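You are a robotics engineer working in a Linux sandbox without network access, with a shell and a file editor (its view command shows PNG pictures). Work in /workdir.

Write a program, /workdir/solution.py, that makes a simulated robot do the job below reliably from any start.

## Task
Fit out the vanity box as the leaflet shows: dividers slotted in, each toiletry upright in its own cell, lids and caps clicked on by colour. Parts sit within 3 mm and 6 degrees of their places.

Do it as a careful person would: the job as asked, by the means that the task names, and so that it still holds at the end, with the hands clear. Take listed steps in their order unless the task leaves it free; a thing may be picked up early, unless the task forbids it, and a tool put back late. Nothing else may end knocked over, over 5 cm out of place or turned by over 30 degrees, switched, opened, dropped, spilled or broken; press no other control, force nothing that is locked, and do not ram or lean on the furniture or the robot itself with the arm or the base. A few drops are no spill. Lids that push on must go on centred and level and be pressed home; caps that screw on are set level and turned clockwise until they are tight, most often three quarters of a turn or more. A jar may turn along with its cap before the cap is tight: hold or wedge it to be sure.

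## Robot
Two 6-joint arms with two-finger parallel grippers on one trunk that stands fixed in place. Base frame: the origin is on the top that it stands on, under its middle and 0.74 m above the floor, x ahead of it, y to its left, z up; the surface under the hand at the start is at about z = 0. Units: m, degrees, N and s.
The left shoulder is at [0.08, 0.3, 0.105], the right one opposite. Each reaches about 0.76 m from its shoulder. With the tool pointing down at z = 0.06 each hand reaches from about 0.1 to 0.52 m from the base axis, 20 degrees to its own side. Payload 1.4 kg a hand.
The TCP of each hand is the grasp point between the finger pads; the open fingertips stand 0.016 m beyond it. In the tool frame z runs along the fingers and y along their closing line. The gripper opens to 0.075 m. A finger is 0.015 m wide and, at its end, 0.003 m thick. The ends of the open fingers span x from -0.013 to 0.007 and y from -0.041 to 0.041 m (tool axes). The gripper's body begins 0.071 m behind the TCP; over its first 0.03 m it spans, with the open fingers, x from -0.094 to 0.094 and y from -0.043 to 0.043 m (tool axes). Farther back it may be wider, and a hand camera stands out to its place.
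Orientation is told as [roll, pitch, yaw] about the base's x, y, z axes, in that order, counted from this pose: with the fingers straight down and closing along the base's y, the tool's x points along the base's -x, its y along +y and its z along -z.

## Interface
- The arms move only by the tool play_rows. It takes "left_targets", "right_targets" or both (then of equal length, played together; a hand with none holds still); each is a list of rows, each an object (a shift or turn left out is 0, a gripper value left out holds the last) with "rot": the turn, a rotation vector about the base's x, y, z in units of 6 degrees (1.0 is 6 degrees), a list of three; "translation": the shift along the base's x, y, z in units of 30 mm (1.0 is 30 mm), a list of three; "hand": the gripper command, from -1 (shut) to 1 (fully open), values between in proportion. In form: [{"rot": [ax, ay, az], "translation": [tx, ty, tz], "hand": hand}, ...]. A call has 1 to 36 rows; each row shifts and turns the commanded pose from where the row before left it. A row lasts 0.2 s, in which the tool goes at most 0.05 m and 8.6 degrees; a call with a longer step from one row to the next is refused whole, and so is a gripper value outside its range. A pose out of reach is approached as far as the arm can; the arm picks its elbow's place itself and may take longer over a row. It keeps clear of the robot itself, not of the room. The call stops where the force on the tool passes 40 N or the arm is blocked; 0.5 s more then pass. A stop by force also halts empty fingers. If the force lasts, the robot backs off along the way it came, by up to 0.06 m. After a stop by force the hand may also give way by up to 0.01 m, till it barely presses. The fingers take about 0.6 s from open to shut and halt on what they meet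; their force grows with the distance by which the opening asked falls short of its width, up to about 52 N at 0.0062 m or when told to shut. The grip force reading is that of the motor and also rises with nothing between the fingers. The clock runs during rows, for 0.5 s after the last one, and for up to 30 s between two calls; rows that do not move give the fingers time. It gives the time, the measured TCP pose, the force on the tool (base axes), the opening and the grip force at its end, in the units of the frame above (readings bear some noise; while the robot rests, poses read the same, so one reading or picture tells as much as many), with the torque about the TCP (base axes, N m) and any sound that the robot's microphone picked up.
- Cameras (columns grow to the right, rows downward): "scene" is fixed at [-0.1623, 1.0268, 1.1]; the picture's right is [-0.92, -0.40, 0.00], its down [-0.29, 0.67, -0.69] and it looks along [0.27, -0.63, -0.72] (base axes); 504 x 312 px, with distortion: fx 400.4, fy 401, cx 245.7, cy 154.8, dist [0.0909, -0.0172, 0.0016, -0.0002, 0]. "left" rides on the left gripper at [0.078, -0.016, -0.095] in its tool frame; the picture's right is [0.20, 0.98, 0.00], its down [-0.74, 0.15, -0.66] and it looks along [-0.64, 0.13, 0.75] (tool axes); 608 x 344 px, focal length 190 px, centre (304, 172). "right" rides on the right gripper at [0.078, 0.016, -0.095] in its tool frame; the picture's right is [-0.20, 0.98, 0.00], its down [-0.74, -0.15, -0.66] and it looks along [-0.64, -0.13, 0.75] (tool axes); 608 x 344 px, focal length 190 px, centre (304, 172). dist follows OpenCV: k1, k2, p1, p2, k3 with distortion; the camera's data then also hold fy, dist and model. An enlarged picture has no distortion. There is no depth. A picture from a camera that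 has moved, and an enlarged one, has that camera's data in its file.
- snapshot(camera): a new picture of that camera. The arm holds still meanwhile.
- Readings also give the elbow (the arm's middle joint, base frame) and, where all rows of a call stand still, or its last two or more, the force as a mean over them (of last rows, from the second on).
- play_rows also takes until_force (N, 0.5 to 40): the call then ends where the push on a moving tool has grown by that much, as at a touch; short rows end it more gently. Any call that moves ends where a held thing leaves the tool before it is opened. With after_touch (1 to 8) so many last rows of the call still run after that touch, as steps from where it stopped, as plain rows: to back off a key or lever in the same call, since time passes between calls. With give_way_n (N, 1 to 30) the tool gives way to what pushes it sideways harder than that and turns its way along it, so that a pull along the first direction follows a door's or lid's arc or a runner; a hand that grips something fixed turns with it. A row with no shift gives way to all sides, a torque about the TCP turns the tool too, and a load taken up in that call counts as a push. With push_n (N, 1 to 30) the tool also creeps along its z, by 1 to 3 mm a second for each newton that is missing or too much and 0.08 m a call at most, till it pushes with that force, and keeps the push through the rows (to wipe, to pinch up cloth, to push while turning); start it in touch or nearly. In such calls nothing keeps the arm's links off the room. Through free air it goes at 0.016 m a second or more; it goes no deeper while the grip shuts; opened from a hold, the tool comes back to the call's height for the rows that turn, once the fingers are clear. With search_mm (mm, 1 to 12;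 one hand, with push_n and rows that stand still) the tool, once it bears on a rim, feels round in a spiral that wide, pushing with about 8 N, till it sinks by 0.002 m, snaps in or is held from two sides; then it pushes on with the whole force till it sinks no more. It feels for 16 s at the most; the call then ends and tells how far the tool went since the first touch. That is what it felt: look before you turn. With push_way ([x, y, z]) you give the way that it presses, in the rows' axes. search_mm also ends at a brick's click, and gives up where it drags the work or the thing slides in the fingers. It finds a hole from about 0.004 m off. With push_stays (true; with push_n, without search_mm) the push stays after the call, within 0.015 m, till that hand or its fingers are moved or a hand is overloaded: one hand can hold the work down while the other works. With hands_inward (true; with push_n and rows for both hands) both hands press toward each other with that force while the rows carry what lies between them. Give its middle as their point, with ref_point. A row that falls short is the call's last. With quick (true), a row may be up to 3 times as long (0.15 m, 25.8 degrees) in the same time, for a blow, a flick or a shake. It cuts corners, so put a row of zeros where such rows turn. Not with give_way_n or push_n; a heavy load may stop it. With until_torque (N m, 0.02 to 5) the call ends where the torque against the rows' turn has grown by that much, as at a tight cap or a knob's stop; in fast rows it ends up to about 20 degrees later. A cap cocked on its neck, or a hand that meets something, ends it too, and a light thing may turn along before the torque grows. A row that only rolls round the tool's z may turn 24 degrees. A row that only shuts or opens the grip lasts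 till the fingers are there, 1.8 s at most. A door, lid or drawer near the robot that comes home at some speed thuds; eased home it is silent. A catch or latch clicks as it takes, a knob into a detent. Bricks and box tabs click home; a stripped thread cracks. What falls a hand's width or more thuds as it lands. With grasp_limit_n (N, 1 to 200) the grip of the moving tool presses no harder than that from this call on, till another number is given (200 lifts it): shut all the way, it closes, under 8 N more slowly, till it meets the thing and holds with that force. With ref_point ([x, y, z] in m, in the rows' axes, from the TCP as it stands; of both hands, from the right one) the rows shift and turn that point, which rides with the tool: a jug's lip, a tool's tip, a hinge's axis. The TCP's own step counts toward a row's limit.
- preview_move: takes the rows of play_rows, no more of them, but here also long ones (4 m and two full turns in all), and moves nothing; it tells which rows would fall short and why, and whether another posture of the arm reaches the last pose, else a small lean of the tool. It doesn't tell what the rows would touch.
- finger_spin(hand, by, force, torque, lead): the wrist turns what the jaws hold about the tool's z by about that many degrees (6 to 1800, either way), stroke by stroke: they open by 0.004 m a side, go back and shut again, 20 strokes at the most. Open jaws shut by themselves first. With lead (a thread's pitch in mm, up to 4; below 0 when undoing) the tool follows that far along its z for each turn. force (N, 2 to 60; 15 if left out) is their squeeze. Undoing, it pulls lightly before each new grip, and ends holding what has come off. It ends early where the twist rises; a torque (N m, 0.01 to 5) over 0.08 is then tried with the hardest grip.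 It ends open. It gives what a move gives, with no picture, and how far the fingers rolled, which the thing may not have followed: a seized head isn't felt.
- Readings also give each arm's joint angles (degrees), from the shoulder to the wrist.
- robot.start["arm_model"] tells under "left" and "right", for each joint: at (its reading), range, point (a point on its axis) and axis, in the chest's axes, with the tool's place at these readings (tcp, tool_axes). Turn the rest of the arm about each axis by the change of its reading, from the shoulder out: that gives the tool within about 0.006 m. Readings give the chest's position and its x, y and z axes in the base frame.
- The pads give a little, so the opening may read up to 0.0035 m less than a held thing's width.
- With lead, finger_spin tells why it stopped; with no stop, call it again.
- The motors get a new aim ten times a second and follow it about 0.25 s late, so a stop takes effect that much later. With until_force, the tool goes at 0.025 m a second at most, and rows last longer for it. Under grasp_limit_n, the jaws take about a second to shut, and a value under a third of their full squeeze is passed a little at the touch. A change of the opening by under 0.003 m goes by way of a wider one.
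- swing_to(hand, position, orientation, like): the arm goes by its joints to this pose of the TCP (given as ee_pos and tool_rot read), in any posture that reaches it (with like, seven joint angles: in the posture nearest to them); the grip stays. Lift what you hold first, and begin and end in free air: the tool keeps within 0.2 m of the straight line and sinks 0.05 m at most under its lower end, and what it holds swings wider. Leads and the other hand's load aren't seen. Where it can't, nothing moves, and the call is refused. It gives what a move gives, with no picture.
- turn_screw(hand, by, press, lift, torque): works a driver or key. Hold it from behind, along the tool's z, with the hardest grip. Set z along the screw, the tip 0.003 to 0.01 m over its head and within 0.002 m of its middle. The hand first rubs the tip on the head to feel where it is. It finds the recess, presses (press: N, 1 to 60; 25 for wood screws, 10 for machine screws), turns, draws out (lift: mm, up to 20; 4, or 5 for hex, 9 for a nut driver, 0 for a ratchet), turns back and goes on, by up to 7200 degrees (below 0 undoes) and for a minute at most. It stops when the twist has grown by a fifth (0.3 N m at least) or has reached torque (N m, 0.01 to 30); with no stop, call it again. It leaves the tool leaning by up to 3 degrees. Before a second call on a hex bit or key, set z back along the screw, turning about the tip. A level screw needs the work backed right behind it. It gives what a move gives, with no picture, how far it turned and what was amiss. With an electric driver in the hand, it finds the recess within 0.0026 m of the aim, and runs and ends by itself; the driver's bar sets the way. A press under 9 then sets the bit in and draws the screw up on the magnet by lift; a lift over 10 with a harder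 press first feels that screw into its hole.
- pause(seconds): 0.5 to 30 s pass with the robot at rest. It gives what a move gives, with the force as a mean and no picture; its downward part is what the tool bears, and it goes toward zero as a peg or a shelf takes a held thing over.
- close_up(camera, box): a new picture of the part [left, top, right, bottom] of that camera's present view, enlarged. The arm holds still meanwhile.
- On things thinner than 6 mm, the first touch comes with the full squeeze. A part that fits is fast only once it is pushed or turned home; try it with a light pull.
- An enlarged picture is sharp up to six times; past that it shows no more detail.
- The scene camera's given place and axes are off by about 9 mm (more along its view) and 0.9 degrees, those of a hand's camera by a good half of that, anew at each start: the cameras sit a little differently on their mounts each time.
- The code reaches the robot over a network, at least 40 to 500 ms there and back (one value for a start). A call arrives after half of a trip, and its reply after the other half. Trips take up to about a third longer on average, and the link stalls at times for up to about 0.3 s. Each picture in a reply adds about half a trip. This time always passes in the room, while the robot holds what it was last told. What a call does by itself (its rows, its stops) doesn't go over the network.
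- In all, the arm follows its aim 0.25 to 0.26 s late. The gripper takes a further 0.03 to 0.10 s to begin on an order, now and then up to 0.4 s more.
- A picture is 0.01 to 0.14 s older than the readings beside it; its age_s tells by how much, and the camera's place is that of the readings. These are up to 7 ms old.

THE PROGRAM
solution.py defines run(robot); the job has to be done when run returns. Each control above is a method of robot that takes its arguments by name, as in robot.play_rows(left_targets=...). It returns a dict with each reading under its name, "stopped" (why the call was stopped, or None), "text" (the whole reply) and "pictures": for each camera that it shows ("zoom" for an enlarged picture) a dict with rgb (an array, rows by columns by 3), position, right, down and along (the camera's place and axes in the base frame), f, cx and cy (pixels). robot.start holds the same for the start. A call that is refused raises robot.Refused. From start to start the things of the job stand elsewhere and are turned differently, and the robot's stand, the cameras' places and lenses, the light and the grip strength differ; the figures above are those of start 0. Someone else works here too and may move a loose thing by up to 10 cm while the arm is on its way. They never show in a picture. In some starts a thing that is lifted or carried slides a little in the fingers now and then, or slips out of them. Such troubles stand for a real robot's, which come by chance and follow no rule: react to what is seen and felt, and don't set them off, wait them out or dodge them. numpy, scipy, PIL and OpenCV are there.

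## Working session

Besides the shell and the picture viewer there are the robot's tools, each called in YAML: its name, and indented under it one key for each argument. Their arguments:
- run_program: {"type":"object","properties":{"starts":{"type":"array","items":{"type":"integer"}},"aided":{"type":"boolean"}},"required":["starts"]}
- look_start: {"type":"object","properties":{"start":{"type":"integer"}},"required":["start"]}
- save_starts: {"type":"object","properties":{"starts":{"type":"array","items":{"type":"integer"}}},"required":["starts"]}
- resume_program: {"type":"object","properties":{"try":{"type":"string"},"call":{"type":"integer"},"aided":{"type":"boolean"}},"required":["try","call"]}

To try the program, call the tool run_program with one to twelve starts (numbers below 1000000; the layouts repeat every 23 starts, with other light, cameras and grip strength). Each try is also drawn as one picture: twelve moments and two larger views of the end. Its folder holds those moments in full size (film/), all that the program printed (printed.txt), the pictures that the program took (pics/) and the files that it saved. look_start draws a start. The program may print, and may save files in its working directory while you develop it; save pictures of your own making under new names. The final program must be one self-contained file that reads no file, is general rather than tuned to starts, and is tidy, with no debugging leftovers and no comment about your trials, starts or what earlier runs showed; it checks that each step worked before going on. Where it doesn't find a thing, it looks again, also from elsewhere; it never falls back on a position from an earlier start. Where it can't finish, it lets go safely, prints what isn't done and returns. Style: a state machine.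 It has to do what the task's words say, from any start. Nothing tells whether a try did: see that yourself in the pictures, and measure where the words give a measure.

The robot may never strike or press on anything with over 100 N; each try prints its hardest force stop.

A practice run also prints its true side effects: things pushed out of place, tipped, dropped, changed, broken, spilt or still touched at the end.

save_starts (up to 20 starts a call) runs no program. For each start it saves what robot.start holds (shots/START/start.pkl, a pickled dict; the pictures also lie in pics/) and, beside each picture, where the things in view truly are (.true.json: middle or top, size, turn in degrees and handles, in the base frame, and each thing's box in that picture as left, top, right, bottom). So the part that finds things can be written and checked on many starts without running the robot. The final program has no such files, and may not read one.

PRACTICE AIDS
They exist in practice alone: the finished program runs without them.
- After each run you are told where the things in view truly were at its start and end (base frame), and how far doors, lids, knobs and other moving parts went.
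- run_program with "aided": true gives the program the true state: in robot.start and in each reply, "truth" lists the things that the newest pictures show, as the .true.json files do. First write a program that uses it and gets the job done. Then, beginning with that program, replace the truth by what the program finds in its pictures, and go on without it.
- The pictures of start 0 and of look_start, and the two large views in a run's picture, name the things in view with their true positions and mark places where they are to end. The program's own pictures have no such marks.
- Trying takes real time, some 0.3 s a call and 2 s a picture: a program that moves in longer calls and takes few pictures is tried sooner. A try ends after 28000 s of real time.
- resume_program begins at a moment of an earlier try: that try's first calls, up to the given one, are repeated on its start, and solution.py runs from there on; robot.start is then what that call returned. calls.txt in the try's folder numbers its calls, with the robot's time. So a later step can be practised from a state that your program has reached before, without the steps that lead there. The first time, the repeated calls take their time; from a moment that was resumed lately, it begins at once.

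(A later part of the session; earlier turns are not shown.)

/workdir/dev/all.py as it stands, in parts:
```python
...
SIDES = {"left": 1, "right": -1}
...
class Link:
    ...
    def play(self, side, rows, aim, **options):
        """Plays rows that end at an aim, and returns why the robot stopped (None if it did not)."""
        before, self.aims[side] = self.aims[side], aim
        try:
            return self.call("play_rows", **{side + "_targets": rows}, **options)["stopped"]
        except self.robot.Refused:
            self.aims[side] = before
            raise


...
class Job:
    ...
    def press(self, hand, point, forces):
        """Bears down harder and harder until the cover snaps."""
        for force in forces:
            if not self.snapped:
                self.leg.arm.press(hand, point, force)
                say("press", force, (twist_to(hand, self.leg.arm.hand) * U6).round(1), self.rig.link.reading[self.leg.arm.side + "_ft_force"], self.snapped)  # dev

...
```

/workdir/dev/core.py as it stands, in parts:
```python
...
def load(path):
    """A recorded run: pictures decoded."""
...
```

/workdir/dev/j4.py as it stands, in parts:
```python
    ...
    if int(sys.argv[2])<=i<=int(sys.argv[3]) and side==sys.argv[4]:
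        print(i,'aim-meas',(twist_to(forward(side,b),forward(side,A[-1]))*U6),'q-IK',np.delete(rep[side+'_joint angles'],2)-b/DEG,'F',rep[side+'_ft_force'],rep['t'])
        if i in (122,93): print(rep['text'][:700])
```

```bash
cd /workdir && cat src/k_room.py src/l_grasps.py
```

```text
# ---------------------------------------------------------------- what is known to be where

def table_top(low, high):
    return Thing("table", Blocks([cuboid(*np.c_[low, high] / MM, (-20, -2), "table")]), np.eye(4))


def nearest_turn(part, T, like):
    """The pose T, turned about the part's own axis in a way that changes nothing, to come closest to another pose."""
    R = T[:3, :3].T @ like[:3, :3]
    angle = np.arctan2(R[1, 0] - R[0, 1], R[0, 0] + R[1, 1])
    return T @ flat_pose(0, 0, angle if part.round else np.pi * np.round(angle / np.pi))


LOOSE, FLAT = firmness(8, 10), firmness((8, 8, 1.5), (0.4, 0.4, 10))
STANDING, REGISTERED = firmness((3, 3, 0.4), (0.4, 0.4, 3)), firmness(0.35, 0.05)


class Room:
    """The things on the table as last seen, and the walls behind it and to its right."""

    def __init__(self, rng):
        self.rng = rng
        self.box = Thing("vanity box", box_shape(), paint="felt")
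        self.leaflet = Thing("leaflet", leaflet_shape(), paint="paper")
        self.boards = [Thing("board", board_shape(rails), paint="board") for rails in (True, False)]
        self.parts = leaflet_parts()
        self.stands = [post(0, 0, 54, 48), post(0, 0, 36, 110), post(0, 0, 24, 700).at(pose(0.1 * EZ, spin(1, -25 * DEG)))]
        for s in SIDES.values():
            self.stands += [post(0.06, 0.3 * s, 42, 100), slab("stand", (22, 98), (300 * s - 102, 300 * s + 102), (0, 12))]
        self.any_leaflet = slab("leaflet", (470, 900), (-900, 900), (0, 900))
        self.any_part, self.unsure = slab("part", (-100, 800), (-900, 900), (-900, 120)), True
        self.box_lost = False
        self.bound(0.66, -0.40)
        self.top = table_top((-0.2, -1.1), (1.0, 1.1))

    def things(self, *without):
        """All that is found on the table."""
        found = [thing for thing in [self.box, self.leaflet] + self.boards + self.parts if thing.T is not None]
        return self.stands + [thing for thing in found if thing not in without]

    def obstacles(self, *without):
        """The things, the walls, and the spaces in which something not yet found may stand."""
        unknown = [self.any_leaflet] * (self.leaflet.T is None) + [self.any_part] * self.unsure
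        return self.things(*without) + self.walls + unknown

    def lift_for(self, part, T):
        """How far a part has to go straight up from a pose to be clear of the box or of its host."""
        if part.kind == "cover":
            return 18 * MM
        return (RIM - FLOOR + (12 if part.kind == "divider" else 6)) * MM if self.in_box(T[:3, 3]) else 15 * MM

    def over(self, thing, point):
        return (np.abs(apply(inv(thing.T), point)[:2]) < thing.shape.bounds[1][:2]).all()

    def in_box(self, point):
        return self.over(self.box, point)

    def move_box(self, T, *without):
        """Puts the box, and what is in it, at a new pose."""
        move = T @ inv(self.box.T)
        for part in self.parts:
            if part.T is not None and part not in without and self.in_box(part.centre):
                part.T = move @ part.T
        self.box.T = T

    def ground(self, part):
        """Lowers or lifts a part outside the box onto the table or board that it must be resting on."""
        foot = part.corners[part.corners[:, 2].argmin()]
        edge = min(np.max(np.abs(apply(inv(board.T), foot)[:2]) - board.shape.bounds[1][:2]) for board in self.boards)
        levels = np.array([0.0] * int(edge > -8 * MM) + [BOARD_TOP * MM] * int(edge < 8 * MM))
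        step = levels[np.abs(levels - foot[2]).argmin()] - foot[2]
        if step > -12 * MM and not self.in_box(part.centre):
            part.T = shifted(part.T, step * EZ)

    def goal(self, part):
        return (part.host or self.box).T @ part.home

    def bound(self, back, right):
        """Sets where the walls begin."""
        self.back, self.right = back, right
        self.top = table_top(*self.table)
        self.walls = [slab("wall", (back / MM + 5, 1500), (-1500, 1500), (0, 1200)),
                      slab("wall", (-900, 1500), (-1500, right / MM - 5), (0, 1200)),
                      slab("next table", (-200, 900), (right / MM + 1210, 1800), (0, 120))]

    @property
    def table(self):
        """Two opposite corners of the table."""
        return np.array([-0.04, self.right]), np.array([self.back, self.right + 1.2])

    def evidence(self, shots, *without):
        return [Evidence(shot, self.things(*without) + [self.top]) for shot in shots]

    def best_of(self, evidence, thing, place, count):
        """The views that show most of a place."""
        points = np.r_[place[:2], 0.4 * thing.shape.bounds[1][2] + 0.01] + 0.5 * thing.reach * np.r_[np.eye(3)[:2], -np.eye(3)[:2], [[0, 0, 0]]]
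        merit = np.array([each.votes(points, thing.cues)[1].mean() * each.view.f / norm(points[-1] - each.view.eye) for each in evidence])
        return [evidence[k] for k in np.argsort(-merit)[:count] if merit[k] > 0]

    def refine(self, thing, shots, firm, stages=((0, 5), (0, 3), (0, 2))):
        """Fits a thing's edges in several views."""
        free = {thing: firm, **{shot: firmness(1, 0.25) for shot in shots[1:]}}
        cameras = [shot.T for shot in shots]
        fit = Fit(shots, self.things(thing) + [thing], free, (), stages)
        for shot, T in zip(shots, cameras):
            shot.T = T
        return fit

    def has_room(self, thing, *without):
        """Whether a thing's middle is over the table and not within another thing."""
        low, high = self.table
        others = [other.distance(thing.centre[None])[0] for other in self.things(*self.boards, *without)]
        return (low < thing.centre[:2]).all() and (thing.centre[:2] < high).all() and min(others) > 0.3 * np.ptp(thing.shape.bounds, axis=0).min()

    def candidates(self, evidence, thing, places, ground=(0.0, 0.0), turn=np.pi):
        """Poses near the places, each with its merit, best first."""
        found = []
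        for place in places:
            best = self.best_of(evidence, thing, place, 8)
            for rest in thing.rests if best else ():
                merit, T = search(best, thing, place, rest, self.rng, ground, turn)
                if self.has_room(thing.at(T), thing):
                    found.append((merit - 0.03 * (rest != UPRIGHT), T, best))
        return sorted(found, key=lambda each: -each[0])

    def find_box(self, shot, *without):
        """Seeks the box, with what is in it, round where it was; tells whether it shows."""
        within = [part for part in self.parts if part.T is not None and part not in without and self.in_box(part.centre)]
        marks = [self.box] + [part for part in within if part.kind == "divider" and part.placed]
        camera, found = shot.T, [(0.45, None)]
        moves = [flat_pose(*xy, yaw * DEG) for xy in itertools.product(np.arange(-0.1, 0.101, 0.008), repeat=2) for yaw in range(-30, 31, 6)]
        poses = self.box.T @ np.array(moves)
        evidence = self.evidence([shot], self.box, *within)
        merit = np.concatenate([weigh(evidence, self.box, batch) for batch in np.array_split(poses, 20)])
        for T in [self.box.T, *poses[np.argsort(-merit)[:24:3]]]:
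            shot.T = self.box.T @ inv(T) @ camera
            fit = Fit([shot], marks + within[len(marks) - 1:], {shot: firmness(15, 3)}, marks, ((1, 7), (1, 4), (0, 5), (0, 2.5)))
            found.append((fit.share[self.box] * (fit.length[self.box] > 200), camera @ inv(shot.T) @ self.box.T))
        shot.T, T = camera, max(found, key=lambda each: each[0])[1]
        if T is not None:
            self.move_box(flat_pose(*T[:2, 3], heading(T[:, 0])), *without)
            self.box_lost = False
        return T is not None

    def find_front(self, shots):
        """Turns the box so that the wall with the yellow plate is its front; tells whether the views leave no doubt."""
        wall = np.array([(x, -95.5, z) for x in range(-48, 49, 3) for z in (20, 23, 27, 30)]) * MM
        plate, beside = np.abs(wall[:, 0]) < 26 * MM, np.abs(wall[:, 0]) > 35 * MM
        poses, weights = [self.box.T @ flat_pose(0, 0, yaw) for yaw in (0, np.pi)], np.zeros(2)
        for shot, (k, T) in itertools.product(shots, enumerate(poses)):
            points = apply(T, wall)
            to, uv = points - shot.eye, shot.project(points)
            seen = shot.inside(uv) & (cast(shot.hiders + self.things(), shot.eye, unit(to))[1] > norm(to) - 3 * MM)
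            if min(seen[plate].mean(), seen[beside].mean()) > 0.3:
                yellow = sample(shot.soft, uv[:, None])[:, 0] / shot.white @ [0, 1, -0.7] + 0.02
                contrast = np.median(yellow[plate & seen]) / max(np.median(yellow[beside & seen]), 0.02)
                size = np.clip(np.mean(unit(to) @ T[:3, 1] * shot.f / norm(to)) / 200, 0, 1) ** 2
                weights[k] += size * np.clip((contrast - 1.45) / 0.4, -1, 1)
        self.box.T = poses[weights.argmax()]
        self.box.note = weights  # dev
        return np.ptp(weights) > 1.2

    def find_walls(self, shots):
        """The walls begin where a dark skirting runs along the table."""
        xs, ys = np.arange(0, 0.9, 0.005), self.box.T[1, 3] - np.arange(-0.55, 0.85, 0.005)
        votes, seen = tally(self.evidence(shots), ["skirting"], xs, ys, [0.0])[..., 0]
        beside = np.abs(np.abs(ys - self.box.T[1, 3]) - 0.42) < 0.1
        back = np.flatnonzero((votes[:, beside].sum(1) > 0.35 * seen[:, beside].sum(1) + 5) & (xs > 0.55))
        right = np.flatnonzero((votes[20:120].sum(0) > 0.4 * seen[20:120].sum(0) + 5) & (ys < min(-0.37, self.box.T[1, 3] - 0.5)))
        self.bound(xs[back[0]] if len(back) else self.back, ys[right[0]] if len(right) else self.right)

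    def fit_fixture(self, thing, evidence, poses, least):
        """Gives a thing that stands flat the one of the poses at which its edges fit best, if they fit well enough."""
        found = [(least, None)]
        for thing.T in poses:
            shots = [each.view for each in self.best_of(evidence, thing, thing.centre, 6)]
            fit = self.refine(thing, shots, firmness((25, 25, 0.1), (0.01, 0.01, 5)), ((2, 6), (2, 4), (1, 4), (0, 4), (0, 2.5)))
            found.append((fit.share[thing], thing.T))
        thing.T = max(found, key=lambda each: each[0])[1]

    def find_leaflet(self, shots):
        """Its foot is a line with paper right behind it and none before it."""
        evidence = self.evidence(shots, self.leaflet)
        xs, ys = np.arange(0.36, self.back, 0.005), self.box.T[1, 3] + np.arange(-0.5, 0.5, 0.005)
        votes, seen = tally(evidence, ["paper"], xs, ys, [7 * MM])[..., 0]
        pattern = np.full((11, 95), -1.0)
        pattern[5:, 5:-5] = 1
        score = cv2.filter2D(votes / (seen + 1), -1, pattern, borderType=cv2.BORDER_CONSTANT)
        i, j = np.unravel_index(score.argmax(), score.shape)
        self.fit_fixture(self.leaflet, evidence, [flat_pose(xs[i], ys[j] + aside) for aside in (0, -0.03, 0.03)], 0.6)

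    def find_boards(self, shots):
        """The rack is to the left of the box, the plain board to its right."""
        evidence, (low, high), y = self.evidence(shots, *self.boards), self.table, self.box.T[1, 3]
        for board, area in zip(self.boards, (((low[0], y), high), (low, (high[0], y)))):
            places = likely_places(evidence, board, *area, 1)
            self.fit_fixture(board, evidence, [T for _, T, _ in self.candidates(evidence, board, places * 2, turn=0.05)], 0.4)

    def find_dividers(self, shots):
        """The dividers begin in the slots of the rack."""
        evidence, rack = self.evidence(shots), self.boards[0]
        for part, x in zip(self.parts, RACK_SLOTS):
            part.T = rack.T @ flat_pose(x * MM, 0, np.pi / 2, BOARD_TOP * MM)
        for part in self.parts[:len(RACK_SLOTS)]:
            views = [each.view for each in self.best_of(evidence, part, part.centre, 6)]
            self.refine(part, views, firmness((2, 2, 1), (1, 1, 0.5)), ((0, 3), (0, 2)))

    def find_part(self, part, shots, low, high, level=BOARD_TOP):
        """Seeks a part within an area, up to some level in mm, by its paints; its edges decide among the best poses."""
        evidence = self.evidence(shots, part)
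        tried = [(0.6, None)]
        for place in likely_places(evidence, part, low, high, 4):
            found = self.candidates(evidence, part, [place], (0.0, level * MM))
            for merit, part.T, best in found[:3]:
                if merit > max(found[0][0] - 0.25, tried[0][0] - 0.9):
                    fit = self.refine(part, [each.view for each in best[:5]], firmness((6, 6, 4), 15))
                    edges = fit.share[part] * min(1, fit.length[part] / (20000 * part.reach)) ** 0.5
                    misses = sum(norm(part.centre - point) < 0.03 for point in part.missed_at)
                    tried.append((weigh(best, part, part.T[None])[0] + edges - 0.15 * misses, part.T))
                    tried.sort(key=lambda each: -each[0])
        say("found", part.name, np.round([each[0] for each in tried[:5]], 2))  # dev
        part.T = tried[0][1]
        if part.T is not None:
            self.ground(part)
            part.top_known = part.lettering is None

    def laid_flat(self, part, T):
        """The pose nearest to T at which a part rests flat on what is under its middle."""
        up, centre = T[2, :3], apply(T, part.middle)
        if part.round:
            face = np.sign(up[2]) * EZ if abs(up[2]) > 0.7 else unit(up * [1, 1, 0])
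        else:
            face = np.sign(up) * (np.abs(up) == np.abs(up).max())
        on_board = any(self.over(board, centre) for board in self.boards)
        level = FLOOR if self.in_box(centre) else BOARD_TOP * on_board
        return grounded(part, centre[None], (rot(turn_between(T[:3, :3] @ face, EZ)) @ T[:3, :3])[None], [level * MM])[0]

    def recognise(self, part, shot):
        """The pose at which a close view shows a part near where it was last seen, or None. A flat rest is preferred."""
        def trial(T, error, firm, bonus=0.0):
            thing = part.at(T)
            fit = Fit([shot], self.things(part) + [thing], {thing: firm}, (), stages_for(shot, thing, error))
            return fit.share[thing] + bonus, fit.length[thing], weigh(evidence, part, thing.T[None])[0], thing.T

        evidence, foot = self.evidence([shot], part), part.corners[:, 2].min()
        if part.kind == "divider" and self.stands_upright(part):
            tried = [trial(part.T, 8, firmness((4, 4, 2), (0.7, 0.7, 1.5)))]
        else:
            found = self.candidates(evidence, part, [part.centre[:2]], (foot - 8 * MM, foot + 5 * MM))
            tried = [trial(part.T, 8, LOOSE)] + [trial(T, 3, LOOSE) for merit, T, _ in found if merit > found[0][0] - 0.25]
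            tried += [trial(self.laid_flat(part, T), 6, FLAT, 0.05) for T in [part.T] + [each[3] for each in tried[1:]]]
        longest = max(length for _, length, _, _ in tried) + 1
        share, _, merit, T = max(tried, key=lambda each: (each[0] - 0.3) * each[1] / longest + 0.5 * each[2])
        say("recognise", [f"{s:.2f}/{n:.0f}/{m:.2f}/t{angle_between(T[:3, 2], EZ) / DEG:.0f}" for s, n, m, T in tried])  # dev
        if share < 0.38 or share + merit < 0.4:
            return None
        return T if part.lettering is None else self.right_way_up(part, T, shot)

    def right_way_up(self, part, T, shot):
        """T or its reverse, whichever puts the part's lettering where the view shows print; else the one it had before."""
        poses, inks = [T, part.reversed(T)], []
        points = np.array([apply(each, part.lettering) for each in poses])
        to, uv = points - shot.eye, shot.project(points)
        depth = cast(shot.hiders + self.things(part) + [part.at(T)], shot.eye, unit(to).reshape(-1, 3))[1].reshape(to.shape[:3])
        shown = (shot.inside(uv, 2) & (depth > norm(to) - 1.5 * MM) & (norm(np.diff(uv, axis=2)).min(2, keepdims=True) > 0.6)).all(2)
        for columns, seen in zip(uv, shown):
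            if seen.sum() >= 5:
                colour = np.log(sample(shot.soft, columns[seen]) + 10)
                inks.append(np.abs(np.diff(colour, 2, axis=1)).mean())
        say("ink", np.round(inks, 4), shown.sum(1))  # dev
        if len(inks) == 2 and max(inks) > max(3 * min(inks), 0.04):
            part.top_known = True
            return poses[np.argmax(inks)]
        along = T[:3, 2] @ part.T[:3, 2]
        part.top_known &= abs(along) > 0.7
        return poses[int(along < 0 and (part.top_known or not part.round))]

    def stands_upright(self, part):
        return part.T[2, 2] > np.cos(12 * DEG)

    def register(self, shot, *without):
        """Fits a camera's pose to the box and the dividers in it; tells whether that worked."""
        camera, marks = shot.T, [self.box] + [part for part in self.parts if part.kind == "divider" and part.placed]
        fit = Fit([shot], self.things(*without), {shot: firmness(8, 1.5)}, marks, stages_for(shot, self.box, 8))
        length = sum(fit.length.values())
        share = sum(fit.share[mark] * fit.length[mark] for mark in marks) / (length + 1)
        say("register", f"{share:.2f}/{length:.0f}", (twist_to(camera, shot.T) * U6).round(1))  # dev
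        if share < 0.38 or length < 200:
            shot.T = camera
            return False
        return True

    def inspect(self, part, shots):
        """Finds a part near its place in the box; tells whether it shows there."""
        before, part.T = part.T, nearest_turn(part, self.goal(part), part.T)
        if part.kind == "divider":
            free = {part: firmness((0.7, 0.7, 4), (0.7, 2, 0.3), part.T)}
        elif part.kind == "cover":
            free = {part: firmness((2, 2, 3), 3), part.host: STANDING}
        else:
            free = {part: STANDING}
        fit = Fit(shots, self.things(), {**free, **dict.fromkeys(shots, REGISTERED)}, (), stages_for(shots[0], part, 4))
        say("inspect", [f"{fit.share[p]:.2f}/{fit.length[p]:.0f}" for p in fit.share])  # dev
        if fit.share[part] < 0.35:
            part.T = before
        return part.T is not before

    def is_home(self, part, shift, turn=4.5 * DEG):
        goal = nearest_turn(part, self.goal(part), part.T)
        ends = np.array([-EX, EX]) * part.size[0] / 2 if part.kind == "divider" else np.zeros((1, 3))
        off = (apply(part.T, ends) - apply(goal, ends)) * (1 if part.kind in ("divider", "cover") else [1, 1, 0])
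        return norm(off).max() < shift and norm(twist_to(goal, part.T)[3:]) < turn




# ---------------------------------------------------------------- grips, and routes from grip to grip

PAD = 11 * MM       # the middle of the contact lies this far beyond the TCP
PLAY = 2.5 * MM     # the least that each finger stands off a part before and after a grip
LEG_COST = 2.0
LEANS = (0, 8, 16, 25, 35, 45, 55, 70, 90, 110, 125, 135, 145, 160)


@lru_cache(maxsize=None)
def grips_of(part):
    """The ways to hold a part: the hand's poses in the part's frame, the widths, and what each way costs."""
    low, high = part.band
    heights = [h for h in high - np.array((2.5, 4, 5.5, 7, 10, 13) if part.kind == "cover" else (4, 8, 13, 20, 30)) if h > low + 3]
    sides, offsets = (0, 90) if part.kind == "carton" else (0,), (0, 14, 45, 58, 70) if part.kind == "divider" else (0,)
    line = np.arange(low, high)[:, None] * MM * EZ
    balls, radii = hand_balls("left", 0)
    grips = []
    for side, lean, x, h in itertools.product(sides, np.unique([LEANS, np.negative(LEANS)]), np.unique([offsets, np.negative(offsets)]), heights):
        R = spin(2, side * DEG) @ spin(1, -lean * DEG) @ DOWN
        grip = pose(np.array([x, 0, h]) * MM - PAD * R[:, 2], R)
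        across, _, along = apply(inv(grip), line + x * MM * EX).T / MM
        contact = np.sum((np.abs(along - 2) < 14) & (across < 7) & (across > -17 + 0.8 * along))
        tips = apply(grip, FINGERTIP)[:, 2].min()
        if part.kind == "cover" and abs(lean) < 60 and tips < 0.8 * MM:
            continue
        if contact >= 6 and (part.shape.distance(apply(grip, balls[radii > 0])) - radii[radii > 0]).min() > 5 * MM:
            grips.append((grip, np.abs(R[:, 1]) @ part.size, 14 / contact + abs(x) / 30 + (min(abs(lean), 60) / 40) ** 2))
    return tuple(map(np.array, zip(*grips)))


def turns_of(part):
    """The turns about its own axis that leave a part the same."""
    return pose(R=spin(2, np.arange(0, 360, 12 if part.round else 180) * DEG))


def way_out(hand):
    """Upward, but within the plane of the fingers."""
    return unit(EZ - hand[..., :3, 1] * hand[..., 2:3, 1])


def hand_gap(arm, hands, width, obstacles):
    """How far the hand stays from the obstacles at its poses and on the way out from them."""
    centres, radii = hand_balls(arm.side, round(width / MM))
    return np.min([gaps(apply(shifted(hands, up * way_out(hands)), centres), radii, obstacles) for up in (0, 0.02, 0.045)], 0)


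class Stop:
    """A pose of a part at which a hand may take it or leave it, and what that costs each arm with each grip."""

    def __init__(self, part, T, room, arms, grips):
        self.poses, lift = T @ turns_of(part), room.lift_for(part, T)
        self.costs = np.full((len(arms), len(grips[0]), len(self.poses)), np.inf)
        hands = self.poses @ grips[0][:, None]
        things = room.obstacles(part, part.host, *room.boards)
        wanted = (hands[..., 2, 2] < -0.42) & (np.abs(hands[..., 2, 1]) < 0.45)
        for (a, arm), width in itertools.product(enumerate(arms), np.unique(grips[1])):
            g, t = np.nonzero(wanted & (grips[1] == width)[:, None])
            ends = shifted(hands[g, t], np.array([-3 * MM, lift])[:, None, None] * way_out(hands[g, t]))
            spare = arm.room(arm.posture_for(ends)).min(0)
            g, t, spare = (x[spare > 1.5 * DEG] for x in (g, t, spare))
            if len(g):
                postures, opening = arm.posture_for(hands[g, t]), width + 2 * PLAY
                others = things + arms[1 - a].body(RESTS[-1], opening, 15 * MM)
                below, berth = clearance(arm, postures, room.boards, opening), own_clearance(arm, postures, opening + PLAY)
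                links = gaps(apply(arm.base, link_balls(arm.side, postures))[:, 3:], LINK_RADII[3:] + 8 * MM, others)
                beside = np.minimum(hand_gap(arm, hands[g, t], opening, others), links)
                cost = (grips[2][g] + 4 * DEG / spare + 2 * np.maximum(0, 1 - postures[:, 2] / (70 * DEG))
                        + 4 * hands[g, t, 2, 1] ** 2 + 0.5 * (1 + hands[g, t, 2, 2]) + 8 * np.maximum(0, 1 - berth / (25 * MM)) ** 2
                        + 1.2 * MM / np.maximum(below, 1e-6) + 2.5 * MM / np.maximum(beside, 1e-6))
                for off in (twist_to(hands[g, t], tried) for who, tried in part.shunned if who is arm):
                    cost += np.exp(-(norm(off[:, :3]) / 0.04) ** 2) * (1 + 3 * np.exp(-(norm(off[:, 3:]) / (30 * DEG)) ** 2))
                self.costs[a, g, t] = np.where((below > 0.9 * MM) & (beside > 0.8 * MM) & (berth > -5 * MM), cost, np.inf)
        self.cost = self.costs.min(2)


class Leg:
    """One carry of a part: which arm, which grip, and the part's poses at both ends."""

    def __init__(self, arms, grips, start, end, final):
        a, g = np.unravel_index((start.cost + end.cost).argmin(), start.cost.shape)
        self.arm, self.final, self.grip, self.width = arms[a], final, grips[0][g], grips[1][g]
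        self.start, self.end = (stop.poses[stop.costs[a, g].argmin()] for stop in (start, end))


def free_places(part, room, arms):
    """Roomy places on the table or a board: some within easy reach of each arm, some of both."""
    (x0, y0), (x1, y1) = room.table
    points = np.array([(x, y, 0.0) for x in np.arange(x0 + 0.05, x1 - 0.05, 0.015) for y in np.arange(y0 + 0.06, y1 - 0.06, 0.015)])
    space = np.min([thing.distance(points + 0.011 * EZ) for thing in room.obstacles(part, *room.boards)], 0)
    for board in room.boards:
        edge = np.max(np.abs(apply(inv(board.T), points)[:, :2]) - board.shape.bounds[1][:2], 1)
        points[edge < 0, 2] = BOARD_TOP * MM
        space = np.minimum(space, np.abs(edge) + 0.012)
    space = np.minimum(space, room.boards[0].distance(points + 0.011 * EZ))
    ease = np.array([-np.abs(norm(points - shoulder_axis(arm.side)) - 0.38) for arm in arms])
    places = []
    for merit in (*ease, ease.min(0)):
        merit = np.where(space > 0.6 * part.reach + 0.016, np.minimum(space, 0.085) + 0.35 * merit, -np.inf)
        for _ in range(3):
            best = points[merit.argmax()]
            if merit.max() > -np.inf and all(norm(best - place) > 0.04 for place in places):
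                places.append(best)
            merit[norm(points - best) < 0.09] = -np.inf
    return places


def plan_leg(part, room, arms, direct=True):
    """The first carry of the cheapest route to a part's place, with up to two stops on the table for a new grip.

    If an arm holds the part already, the route begins with that grip. There is no carry if there is no route.
    """
    def link(a, b):
        return (a.cost + b.cost).min() + LEG_COST

    def stop_on(place, R, above=0.0):
        return Stop(part, grounded(part, place[None], R[None], place[2:] + above)[0], room, arms, grips)

    grips, holder = grips_of(part), next((arm for arm in arms if arm.held), None)
    if holder:
        grips = [np.concatenate([each, [extra]]) for each, extra in zip(grips, (inv(holder.hold), holder.width + 2 * MM, 0))]
    start, end = (Stop(part, T, room, arms, grips) for T in (part.T, room.goal(part)))
    if holder:
        start.cost = np.full_like(start.cost, np.inf)
        start.cost[arms.index(holder), -1] = 0
    routes, least = [(link(start, end) if direct else np.inf, end)], start.cost.min() + end.cost.min() + 2 * LEG_COST
    if routes[0][0] > least + 3 and part.kind != "divider":
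        upright = [spin(2, yaw * DEG) for yaw in ((0,) if part.round else (0, 45, 90, 135))]
        lying = [spin(2, yaw * DEG) @ spin(0, np.pi / 2) for yaw in range(0, 360, 45)]
        topples = part.kind == "cover" and part.T[2, 2] < -0.5 and part.size[2] > 0.6 * part.size[0]
        places, stops, others = free_places(part, room, arms), [], room.obstacles(part, *room.boards)
        for rests in (upright, lying):
            for R, place in itertools.product(rests, places):
                corners = apply(grounded(part, place[None], R[None], place[2:]), part.shape.corners)
                if gaps(corners, np.zeros(corners.shape[1]), others)[0] > 8 * MM:
                    rest = stop_on(place, R)
                    stops.append((stop_on(place, R @ spin(0, 18 * DEG), MM) if topples and rests is lying else rest, rest))
            onward = [link(rest, end) for _, rest in stops]
            for (drop, rest), ahead in zip(stops, onward):
                ahead = min(ahead, *(link(rest, again) + more for (again, _), more in zip(stops, onward)))
                routes.append((link(start, drop) + (min(ahead, 30) if holder else ahead), drop))
            if min(cost for cost, _ in routes) < least + 9:
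                break
    cost, first = min(routes, key=lambda route: route[0])
    if cost == np.inf:
        return None
    leg = Leg(arms, grips, start, first, first is end)
    leg.note = cost, start.cost.min(), end.cost.min()  # dev
    return leg
```

```bash
cd /workdir && awk -F'[][]' '$2>=583 && $2<=625' runs/031_start66/say.txt | cut -c1-200; sed -n '608,620p' runs/031_start66/calls.txt | cut -c1-200; cat dev/v2.py
```

```text
[583] inspect ['0.85/1638']
[583] check True [-0.2 -0.6 -0.1 -0.2  0.4 -0. ] TRUE [1.  0.  0.5]
[583] == choose t=792
[583] == approach t=792
[583] sandal soap carton right final [6.  0.8 1.6] lean 35 [-6.  0. 55.]
[588] recognise ['1.00/701/0.70/t0', '1.00/701/0.70/t0', '0.28/930/0.73/t90', '1.00/690/0.72/t0', '0.29/1303/0.74/t84', '0.33/928/0.56/t90', '1.05/699/0.70/t0', '1.05/699/0.70/t0', '0.38/940/0.64/t90'
[588] ink [] [0 0]
[588] off plan [ 0.2 -3.6 -1.1 -0.  -0.5  0.1]
[588] == grasp t=801
[591] grasp miss [-0.4 -1.1 -0.8 -0.   0.7 -0.4] opening 61
[592] width -0.2
[594] == carry t=809
[596] == stand_in t=817
[600] register 0.80/2029 [-2.8  0.8  2.1 -0.4 -0.2 -0.3]
[602] register 0.86/3037 [ 0.4 -0.9  1.4  0.4  0.2 -0. ]
[603] held ['0.84/2122'] [ 0.1  0.1 -0.7  0.   0.1  0.2]
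[608] line up 39 [ 0.6  0.6 -0.6  0.9  0.   0.9]
[614] register 0.87/2907 [ 0.6  0.   0.6  0.2 -0.  -0. ]
[615] line up 1 [ 0.5  0.1 -0.1  0.1 -0.2 -0.4]
[615] == release t=834
[618] == check t=836
[620] register 0.87/2029 [ 0.9 -0.5 -0.3 -0.1 -0.1 -0. ]
[622] register 0.86/2932 [-0.9 -0.5  0.6  0.3  0.   0.1]
[623] inspect ['0.82/1403']
[623] check False [ 2.4 -0.4 -0.1 -0.1  0.1 -0.2] TRUE [ 1.  2. -0.]
[623] == choose t=837
[623] == approach t=837
[623] sandal soap carton left final [5.2 1.6 1.6] lean 8 [-0. -2. 64.]
608 827.9 s play_rows
609 827.9 s preview_move
610 829.5 s play_rows
611 830.5 s play_rows
612 830.6 s preview_move
613 832.2 s play_rows
614 832.2 s snapshot
615 833.5 s play_rows
616 834.5 s play_rows
617 834.6 s preview_move
618 836.4 s play_rows
619 837.4 s play_rows
620 837.4 s snapshot
from rp import *
D=load(sys.argv[1]);off=D.get('offset',0)
sheet([np.uint8(255*(list(D['log'][int(c)-1-off][2]['pictures'].values())[0]['rgb']/255)**.75) for c in sys.argv[2:]],540,306,2)
```

```bash
cd /workdir && cat src/d_shapes.py src/f_kinematics.py
```

```text
# ---------------------------------------------------------------- the box and its parts (mm; origin in the middle of the foot)

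FLOOR, RIM = 10.0, 46.0
COLUMN, ROW = 63.0, 57.0


def box_shape():
    inner, wall, pitch = (92, 83), (96, 87), (COLUMN, ROW)
    solids = [cuboid((-wall[0], wall[0]), (-wall[1], wall[1]), (0, FLOOR - 0.1), "wood"),
              cuboid((-inner[0], inner[0]), (-inner[1], inner[1]), (1, FLOOR), "felt")]
    for s in (-1, 1):
        solids.append(cuboid((s * wall[0], s * 104), (-95, 95), (0, RIM), "wood"))
        solids.append(cuboid((-wall[0], wall[0]), (s * wall[1], s * 95), (0, RIM), "wood"))
        for axis, piece in itertools.product((0, 1), (0, 1, 2)):
            corners = []
            for z, slot in ((FLOOR - 0.1, 6), (RIM - 6.5, 6), (RIM, 9.6)):
                end, a, b = wall[1 - axis], (pitch[1 - axis] - slot) / 2, (pitch[1 - axis] + slot) / 2
                ranges = [(s * inner[axis], s * wall[axis]), ((-end, -b), (-a, a), (b, end))[piece]]
                corners.append(cuboid(ranges[axis], ranges[1 - axis], (z,), "wood")[0])
            solids.append((np.vstack(corners), "wood"))
    return Blocks(solids)


def divider_shape(length, pitch, notches_up):
    notched, whole = ((17, 34), (0, 17)) if notches_up else ((0, 17), (17, 34))
    end, a, b = length / 2, pitch / 2 - 3, pitch / 2 + 3
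    return Blocks([cuboid((-end, end), (-2.5, 2.5), whole, "ply")]
                  + [cuboid(span, (-2.5, 2.5), notched, "ply") for span in ((-end, -b), (-a, a), (b, end))])


def turned_shape(*bands):
    """A Lathe from its outline, foot first, as (radius, height, paint from there on); both ends are bevelled."""
    (foot, _, paint), (top, height, top_paint) = bands[0], bands[-1]
    return Lathe([(0, 0, paint), (foot - 1.5, 0, paint), (foot, 1.5, paint), *bands[1:-1],
                  (top, height - 1.3, bands[-2][2]), (top - 1.3, height, top_paint), (0, height, None)])


def bottle_shape(paint, height, collar, neck):
    shoulder, neck_foot = height - 24, height - 11
    return turned_shape((21.5, 0, paint), (21.5, 0.38 * shoulder, "label"), (21.5, 0.94 * shoulder, paint),
                        (21.5, shoulder, paint), (collar, neck_foot, paint), (neck, neck_foot, "white"),
                        (neck, height, "white"))


def pot_shape(paint, filling, radius):
    return Lathe([(0, 0, paint), (radius - 1.5, 0, paint), (radius, 1.5, paint), (radius, 12, "label"),
                  (radius, 43.5, paint), (radius, 46.5, paint), (radius - 3.6, 46.5, paint), (radius - 3.6, 53.7, paint),
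                  (radius - 4.9, 55, paint), (radius - 6, 55, filling), (0, 55, None)])


def cover_shape(paint, radius, height, bore, depth):
    return Lathe([(0, depth, paint), (bore, depth, paint), (bore, 0, paint), (radius, 0, paint),
                  (radius, height - 1.5, paint), (radius - 1.5, height, paint), (0, height, None)])


class Part(Thing):
    """A thing that goes into the box.

    kind is "divider", "round", "carton" or "cover"; home is its pose in the box's frame, or for a cover in that of
    its host; band is the range of heights (mm) at which the fingers can hold it. Where only the print tells its top from
    its foot, lettering holds points (columns, rows, 3) that are printed on while those opposite in height are blank.
    shunned lists the arms and poses of their hands with which handling it went wrong, missed_at the points at which
    it was thought to be but could not be taken.
    """

    def __init__(self, name, kind, shape, paint, home, band, host=None, lettering=None):
        super().__init__(name, shape, None, paint)
        self.kind, self.home, self.band, self.host = kind, home, band, host
        self.lettering, self.top_known = lettering, lettering is None
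        self.round = isinstance(shape, Lathe)
        self.size = shape.bounds[1] - shape.bounds[0]
        self.weight = {"divider": 0.15, "cover": 0.05}.get(kind, 0.8)
        self.cover, self.placed, self.lost, self.attempts = None, False, False, 0
        self.shunned, self.missed_at = [], []
        if host:
            host.cover = self
        rolls = (0, 90) if kind == "carton" else (0,)
        self.rests = [UPRIGHT] + [(tilt, play, roll) for roll in rolls for tilt, play in ((90, 0), (45, 35))]
        self.rests += [(180, 0, 0)] * (kind != "carton") + [(160, 15, 0)] * (kind == "cover")

    def reversed(self, T):
        """The pose T with top and foot exchanged."""
        return T @ pose(2 * self.middle, spin(0, np.pi))

    def wear_cover(self):
        """Once its cover is on, the two are one solid."""
        seat = self.cover.home[2, 3] / MM
        top = [(r, seat + z, paint) for r, z, paint in self.cover.shape.profile[3:]]
        body = [node for node in self.shape.profile if node[1] < seat - 0.1]
        self.shape, self.cover.T = Lathe(body + top), None
        self.middle, self.reach, self.size = np.mean(self.shape.bounds, 0), self.shape.reach, np.ptp(self.shape.bounds, axis=0)
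        if top[0][0] == body[-1][0]:
            self.band = (self.band[0], top[-1][1])


def leaflet_parts():
    """The parts in the leaflet's order. The box's front is at its -y; columns and rows count from the middle cell."""
    def cell(column, row, yaw=0):
        return flat_pose(column * COLUMN * MM, row * ROW * MM, yaw * DEG, FLOOR * MM)

    def cover(name, host, shape, seat):
        return Part(name, "cover", shape, host.paint, pose(seat * MM * EZ), (0, shape.bounds[1][2] / MM), host)

    def lettering(columns, low, high):
        return np.array([[(x, y, z) for z in np.arange(low, high)] for x, y in columns]) * MM

    def carton(name, paint, height, column):
        stripes = [cuboid((-24.8, 24.8), (-21.55, 21.55), (z - 1.8, z + 1.8), "any") for z in (4, height - 4)]
        shape = Blocks([cuboid((-25, 25), (-21.5, 21.5), (0, height), paint)] + stripes)
        columns = itertools.product(np.r_[-20:-14, 15:21], (-21.5, 21.5))
        return Part(name, "carton", shape, paint, cell(column, 0), (10, height), None, lettering(columns, 0.64 * height - 6, 0.64 * height + 6))

    long, short = divider_shape(191, COLUMN, True), divider_shape(173, ROW, False)
    dividers = [Part("long divider", "divider", long, "ply", cell(0, s / 2), (14, 34)) for s in (1, -1)]
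    dividers += [Part("short divider", "divider", short, "ply", cell(s / 2, 0, 90), (14, 34)) for s in (-1, 1)]
    rose = Part("rose water bottle", "round", bottle_shape("pink", 84, 12, 8), "pink", cell(-1, 1), (15, 60))
    oil = Part("hair oil bottle", "round", bottle_shape("green", 94, 13, 9.5), "green", cell(0, 1), (15, 70))
    talc = Part("talc tin", "round", turned_shape((22.5, 0, "yellow"), (22.5, 86, "yellow"), (16.3, 94, "yellow"),
                                                  (14, 94, "steel"), (14, 102, "steel")), "yellow", cell(1, 1), (20, 86))
    caps = [cover("hair oil cap", oil, cover_shape("green", 13.3, 19, 10.5, 13), 83),
            cover("rose water cap", rose, cover_shape("pink", 11.8, 19, 9, 13), 73)]
    tub_shape = turned_shape((22, 0, "white"), (22, 69.5, "white"), (23, 69.5, "white"), (23, 79, "white"))
    tub = Part("cotton bud tub", "round", tub_shape, "white", cell(-1, 0), (15, 68), None,
               lettering(22 * spin(2, np.arange(0, 360, 5) * DEG)[:, :2, 0], 48, 67))
    cartons = [carton("sandal soap carton", "orange", 66, 0), carton("henna carton", "purple", 76, 1)]
    pots, lids = [], []
    for column, name, paint, filling, radius in ((-1, "cold cream", "blue", "snow", 23.5), (0, "balm", "red", "balm", 21.5),
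                                                 (1, "face clay", "black", "clay", 22.5)):
        pots.append(Part(name + " pot", "round", pot_shape(paint, filling, radius), paint, cell(column, -1), (12, 46.5)))
        pots[-1].cues = [paint, filling]
        lids.append(cover(name + " lid", pots[-1], cover_shape(paint, radius, 13, radius - 3, 9), 46.5))
    return dividers + [rose, oil, talc] + caps + [tub] + cartons + pots + lids


# ---------------------------------------------------------------- what else stands on the table (mm)

BOARD_TOP = 8.0
RACK_SLOTS = (-130, -80, -30, 20)


def board_shape(with_rails):
    rails = [cuboid((x + s * 3, x + s * 7), (-90, 90), (BOARD_TOP, 18), "any") for x in RACK_SLOTS for s in (-1, 1)]
    return Blocks([cuboid((-160, 160), (-135, 135), (0, BOARD_TOP), "board")] + rails * with_rails)


def leaflet_shape():
    """A sheet that leans back on a prop."""
    def prism(outline, half_width, paint):
        return np.array([(x, y, z) for x, z in outline for y in (-half_width, half_width)]) * MM, paint

    return Blocks([prism(((0, 7), (149, 264), (152, 262), (3, 5)), 210, "paper"),
                   prism(((2, 0), (150, 258), (200, 0)), 195, "any")])


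def slab(name, x, y, z):
    return Thing(name, Blocks([cuboid(x, y, z, "any")]), np.eye(4))


def post(x, y, radius, height):
    return Thing("stand", Lathe([(0, 0, "any"), (radius, 0, "any"), (radius, height, "any"), (0, height, None)]), flat_pose(x, y))


# ---------------------------------------------------------------- the robot's own shape (mm, in the tool's frame)

# A finger, level by level: z, its far and near edge in x, its inner and outer face in y from the pad.
FINGER_LEVELS = np.array([(16, -4.1, 7, 0, 2.6), (3, -15, 7.4, 0, 4.7), (-12, -27.2, 7.5, 0.6, 7.2),
                          (-35, -47.6, 8.4, 1.9, 15.8), (-50, -71.3, 6.3, 4.1, 24.4), (-61, -94, 5.6, 3, 26.2)])
FINGERS = {s: Blocks([(np.array([(x, s * y, z) for z, far, near, *ys in pair for x in (far, near) for y in ys]) * MM, "black")
                      for pair in zip(FINGER_LEVELS, FINGER_LEVELS[1:])]) for s in (-1, 1)}
SLIDES = {s: Blocks([cuboid((-44, 7), (s * 26, -s * 42), (-68, -59), "any")]) for s in (-1, 1)}
PALM = Blocks([cuboid((-85, 9), (-44, 44), (-83, -62), "any"), cuboid((-72, -14), (-30, 30), (-190, -83), "any")])
FINGERTIP = np.array([(x, 0, FINGER_LEVELS[0, 0]) for x in FINGER_LEVELS[0, 1:3]]) * MM
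WIDEST = 0.075


def hand_things(side, T, width):
    """The fingers, then the rest of the hand that its own camera sees."""
    jaws = {s: T @ pose(s * width / 2 * EY) for s in (-1, 1)}
    return ([Thing("finger", FINGERS[s], jaws[s]) for s in (-1, 1)]
            + [Thing("slide", SLIDES[SIDES[side]], jaws[SIDES[side]]), Thing("palm", PALM, T)])


@lru_cache(maxsize=None)
def hand_balls(side, width_mm):
    """Centres and radii of balls that cover the hand; on the fingers they are mere points."""
    balls = []
    for z in (16, 12, 8, 4, 0, -4, -8, -12, -17, -22, -28, -35, -42, -50, -56, -61, -68):
        far, near, inner, outer = (np.interp(-z, -FINGER_LEVELS[:, 0], FINGER_LEVELS[:, k]) for k in range(1, 5))
        section = [(x, outer) for x in np.linspace(far, near, int((near - far) / (6 - z / 8)) + 2)]
        section += [(x, inner) for x in np.linspace(far, near, 3)]
        balls += [(x, s * (width_mm / 2 + y), z, 0) for x, y in section for s in (-1, 1)]
    balls += [(-90, s * (width_mm / 2 + y), -61, 8) for y in (8, 21) for s in (-1, 1)]
    balls += [(x, y, -70, 14) for x in np.linspace(-76, -4, 5) for y in np.linspace(-32, 32, 5)]
    balls += [(-44, 0, z, 32) for z in (-105, -135, -165)]
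    balls += [(x, -SIDES[side] * 9, -116, 12) for x in (0, 20, 40, 60)] + [(86, -SIDES[side] * 18, -104, 20)]
    balls = np.array(balls) * MM
    return balls[:, :3], balls[:, 3]
# ---------------------------------------------------------------- the arms' kinematics (radians)

UPPER_ARM, FOREARM, ELBOW_KINK, WRIST_LINK = 0.264, 0.2522, 13.76 * DEG, 0.074
TCP_FROM_WRIST = np.array([0.044, 0.0, 0.1653])
JOINT_LOW = np.array([-148, -88, 2, -88, 2, -118]) * DEG
JOINT_HIGH = np.array([173, 118, 175, 88, 178, 118]) * DEG
DOWN = np.diag([-1.0, 1.0, -1.0])


def shoulder_axis(side):
    return np.array([0.06, 0.3 * SIDES[side], 0.105])


def chain(side, q):
    """For joint angles (..., 6): a point on each joint's axis, the axes, and the tool's pose."""
    s, q = SIDES[side], np.asarray(q, float)
    base = spin(2, -s * q[..., 0])
    upper, fore = base @ spin(1, q[..., 1]), base @ spin(1, q[..., 1] + q[..., 2] - ELBOW_KINK)
    link = base @ spin(1, q[..., 1:4].sum(-1))
    R = link @ spin(0, -s * (q[..., 4] - np.pi / 2)) @ spin(2, -s * q[..., 5])
    root = shoulder_axis(side) + 0 * base[..., 0]
    shoulder = root + 0.02 * base[..., 0]
    elbow = shoulder + UPPER_ARM * upper[..., 2]
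    knuckle = elbow + FOREARM * fore[..., 2]
    wrist = knuckle + WRIST_LINK * link[..., 2]
    T = pose(wrist + R @ TCP_FROM_WRIST, R)
    axes = [-s * base[..., 2], base[..., 1], base[..., 1], base[..., 1], -s * link[..., 0], -s * R[..., 2]]
    return np.stack([root, shoulder, elbow, knuckle, wrist, wrist], -2), np.stack(axes, -2), T


def forward(side, q):
    return chain(side, q)[2]


def inverse(side, T):
    """Joint angles for tool poses (..., 4, 4); NaN where the arm is too short."""
    s, R = SIDES[side], T[..., :3, :3]
    wrist = T[..., :3, 3] - R @ TCP_FROM_WRIST - shoulder_axis(side)
    bearing = np.arctan2(wrist[..., 1], wrist[..., 0])
    local = spin(2, -bearing) @ R
    pitch = np.arctan2(local[..., 0, 2], local[..., 2, 2]) % (2 * np.pi)
    roll = -np.arcsin(np.clip(local[..., 1, 2], -1, 1))
    rest = spin(0, -roll) @ spin(1, -pitch) @ local
    u = np.hypot(wrist[..., 0], wrist[..., 1]) - 0.02 - WRIST_LINK * np.sin(pitch)
    v = wrist[..., 2] - WRIST_LINK * np.cos(pitch)
    cos = (u * u + v * v - UPPER_ARM ** 2 - FOREARM ** 2) / (2 * UPPER_ARM * FOREARM)
    bend = np.arccos(np.where(np.abs(cos) <= 1, cos, np.nan))
    lift = np.arctan2(u, v) - np.arctan2(FOREARM * np.sin(bend), UPPER_ARM + FOREARM * np.cos(bend))
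    return np.stack([-s * bearing, lift, bend + ELBOW_KINK, pitch - lift - bend - ELBOW_KINK,
                     np.pi / 2 - s * roll, -s * np.arctan2(rest[..., 1, 0], rest[..., 0, 0])], -1)


def joint_room(q):
    """How far the joints are from their ends, the elbow from straight and the wrist from the first axis.

    It is an angle, below zero where there is no such posture.
    """
    bend = q[..., 2] - ELBOW_KINK
    out = UPPER_ARM * np.sin(q[..., 1]) + FOREARM * np.sin(q[..., 1] + bend) + WRIST_LINK * np.sin(q[..., 1:4].sum(-1))
    ends = np.minimum(q - JOINT_LOW, JOINT_HIGH - q).min(-1)
    return np.nan_to_num(np.min([ends, bend - 20 * DEG, (out - 0.03) / 0.25], 0), nan=-1.0)


def jacobian(side, q):
    """The tool's twist for a turn of each joint."""
    points, axes, T = chain(side, q)
    return np.c_[np.cross(axes, T[:3, 3] - points), axes].T


def weight_torques(side, q):
    """Roughly what the arm's own weight asks of each joint, in N m."""
    points, axes, T = chain(side, q)
    masses = [(1, 1.5, (points[..., 1, :] + points[..., 2, :]) / 2), (2, 1.0, (points[..., 2, :] + points[..., 3, :]) / 2),
              (3, 0.8, points[..., 4, :]), (5, 0.75, T[..., :3, 3] + T[..., :3, :3] @ [-0.04, 0, -0.09])]
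    torque = np.zeros(np.shape(q))
    for last, mass, at in masses:
        lever = np.cross(at[..., None, :] - points, -9.81 * mass * EZ)
        torque[..., :last + 1] += np.sum(lever * axes, -1)[..., :last + 1]
    return torque


def tool_pose(p, yaw, tilt=0.0, roll=0.0):
    """The tool pointing down, leant by tilt toward the heading yaw; its camera is on the side it leans away from."""
    return pose(p, rot(yaw * EZ) @ rot(-tilt * EY) @ rot(roll * EX) @ DOWN)




LINK_RADII = np.array([42] + [36] * 5 + [42, 36] + [30] * 4 + [38, 36, 34, 34]) * MM


def link_balls(side, q):
    """Centres (..., 16, 3) of balls of LINK_RADII that cover the arm from the shoulder to the wrist."""
    points, axes, _ = chain(side, q)
    shoulder, elbow, knuckle, wrist = (points[..., k, :] for k in (1, 2, 3, 4))
    bend = elbow + 0.06 * unit(np.cross(knuckle - elbow, axes[..., 2, :]))
    outward = SIDES[side] * axes[..., 4, :]
    balls = [shoulder + (elbow - shoulder) * k / 6 for k in range(7)] + [bend + (knuckle - bend) * k / 5 for k in range(6)]
    return np.stack(balls + [wrist, wrist + 0.04 * outward, wrist + 0.07 * outward], -2)
```

```bash
cd /workdir/dev && python3 v2.py 031_start66 600 603 614 620 621 623 && cat > y2.py <<'E'
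from rp import *
D=load(sys.argv[1]);off=D.get('offset',0)
for c in range(int(sys.argv[2]),int(sys.argv[3])+1):
    n,k,r,_=D['log'][c-1-off]
    if isinstance(r,str): print(c,n,'REFUSED',r);continue
    if n=='preview_move': print(c,n,list(k),r['text'][:150].replace('\n',' ') if 'short' in r['text'] else '');continue
    s=[x for x in SIDES if x+'_targets' in k]
    s=s[0] if s else k.get('camera',k.get('hand'))
    print(c,n[:5],s[0],len(k.get(s+'_targets',[])),np.round(np.array(r[s+'_ee_pos'])*1000),np.round(r[s+'_joint angles']),np.round(r[s+'_ft_force']),round(r[s+'_width']*1000),r.get('heard') or '',(r['stopped'] or '')[:100])
E
python3 y2.py 031_start66 604 622
```

```text
604 preview_move ['right_targets'] 
605 play_ r 5 [289. 179. 116.] [ 62.  35.   0.  65.  44.  75. -26.] [3. 5. 0.] 43  
606 play_ r 2 [287. 180. 109.] [ 62.  35.   0.  67.  43.  75. -26.] [1. 1. 1.] 43  
607 play_ r 1 [287. 179. 108.] [ 62.  35.   0.  67.  42.  74. -26.] [1. 1. 1.] 43  
608 play_ r 1 [288. 179. 111.] [ 62.  35.   0.  67.  42.  74. -27.] [-3. -2. -4.] 43  
609 preview_move ['right_targets'] 
610 play_ r 5 [287. 179. 100.] [ 62.  35.   0.  69.  40.  75. -26.] [ 0. -0.  1.] 43  
611 play_ r 2 [288. 179.  97.] [ 62.  35.   0.  69.  40.  75. -26.] [ 1. -1.  1.] 43  
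612 preview_move ['right_targets'] 
613 play_ r 5 [289. 180.  77.] [ 62.  36.   0.  73.  36.  75. -26.] [0. 0. 1.] 43  Traceback (most recent call last):
  File "/workdir/dev/y2.py", line 9, in <module>
    print(c,n[:5],s[0],len(k.get(s+'_targets',[])),np.round(np.array(r[s+'_ee_pos'])*1000),np.round(r[s+'_joint angles']),np.round(r[s+'_ft_force']),round(r[s+'_width']*1000),r.get('heard') or '',(r['stopped'] or '')[:100])
                                                                     ~^^^^^^^^^^^^^
KeyError: 'right_ee_pos'
```

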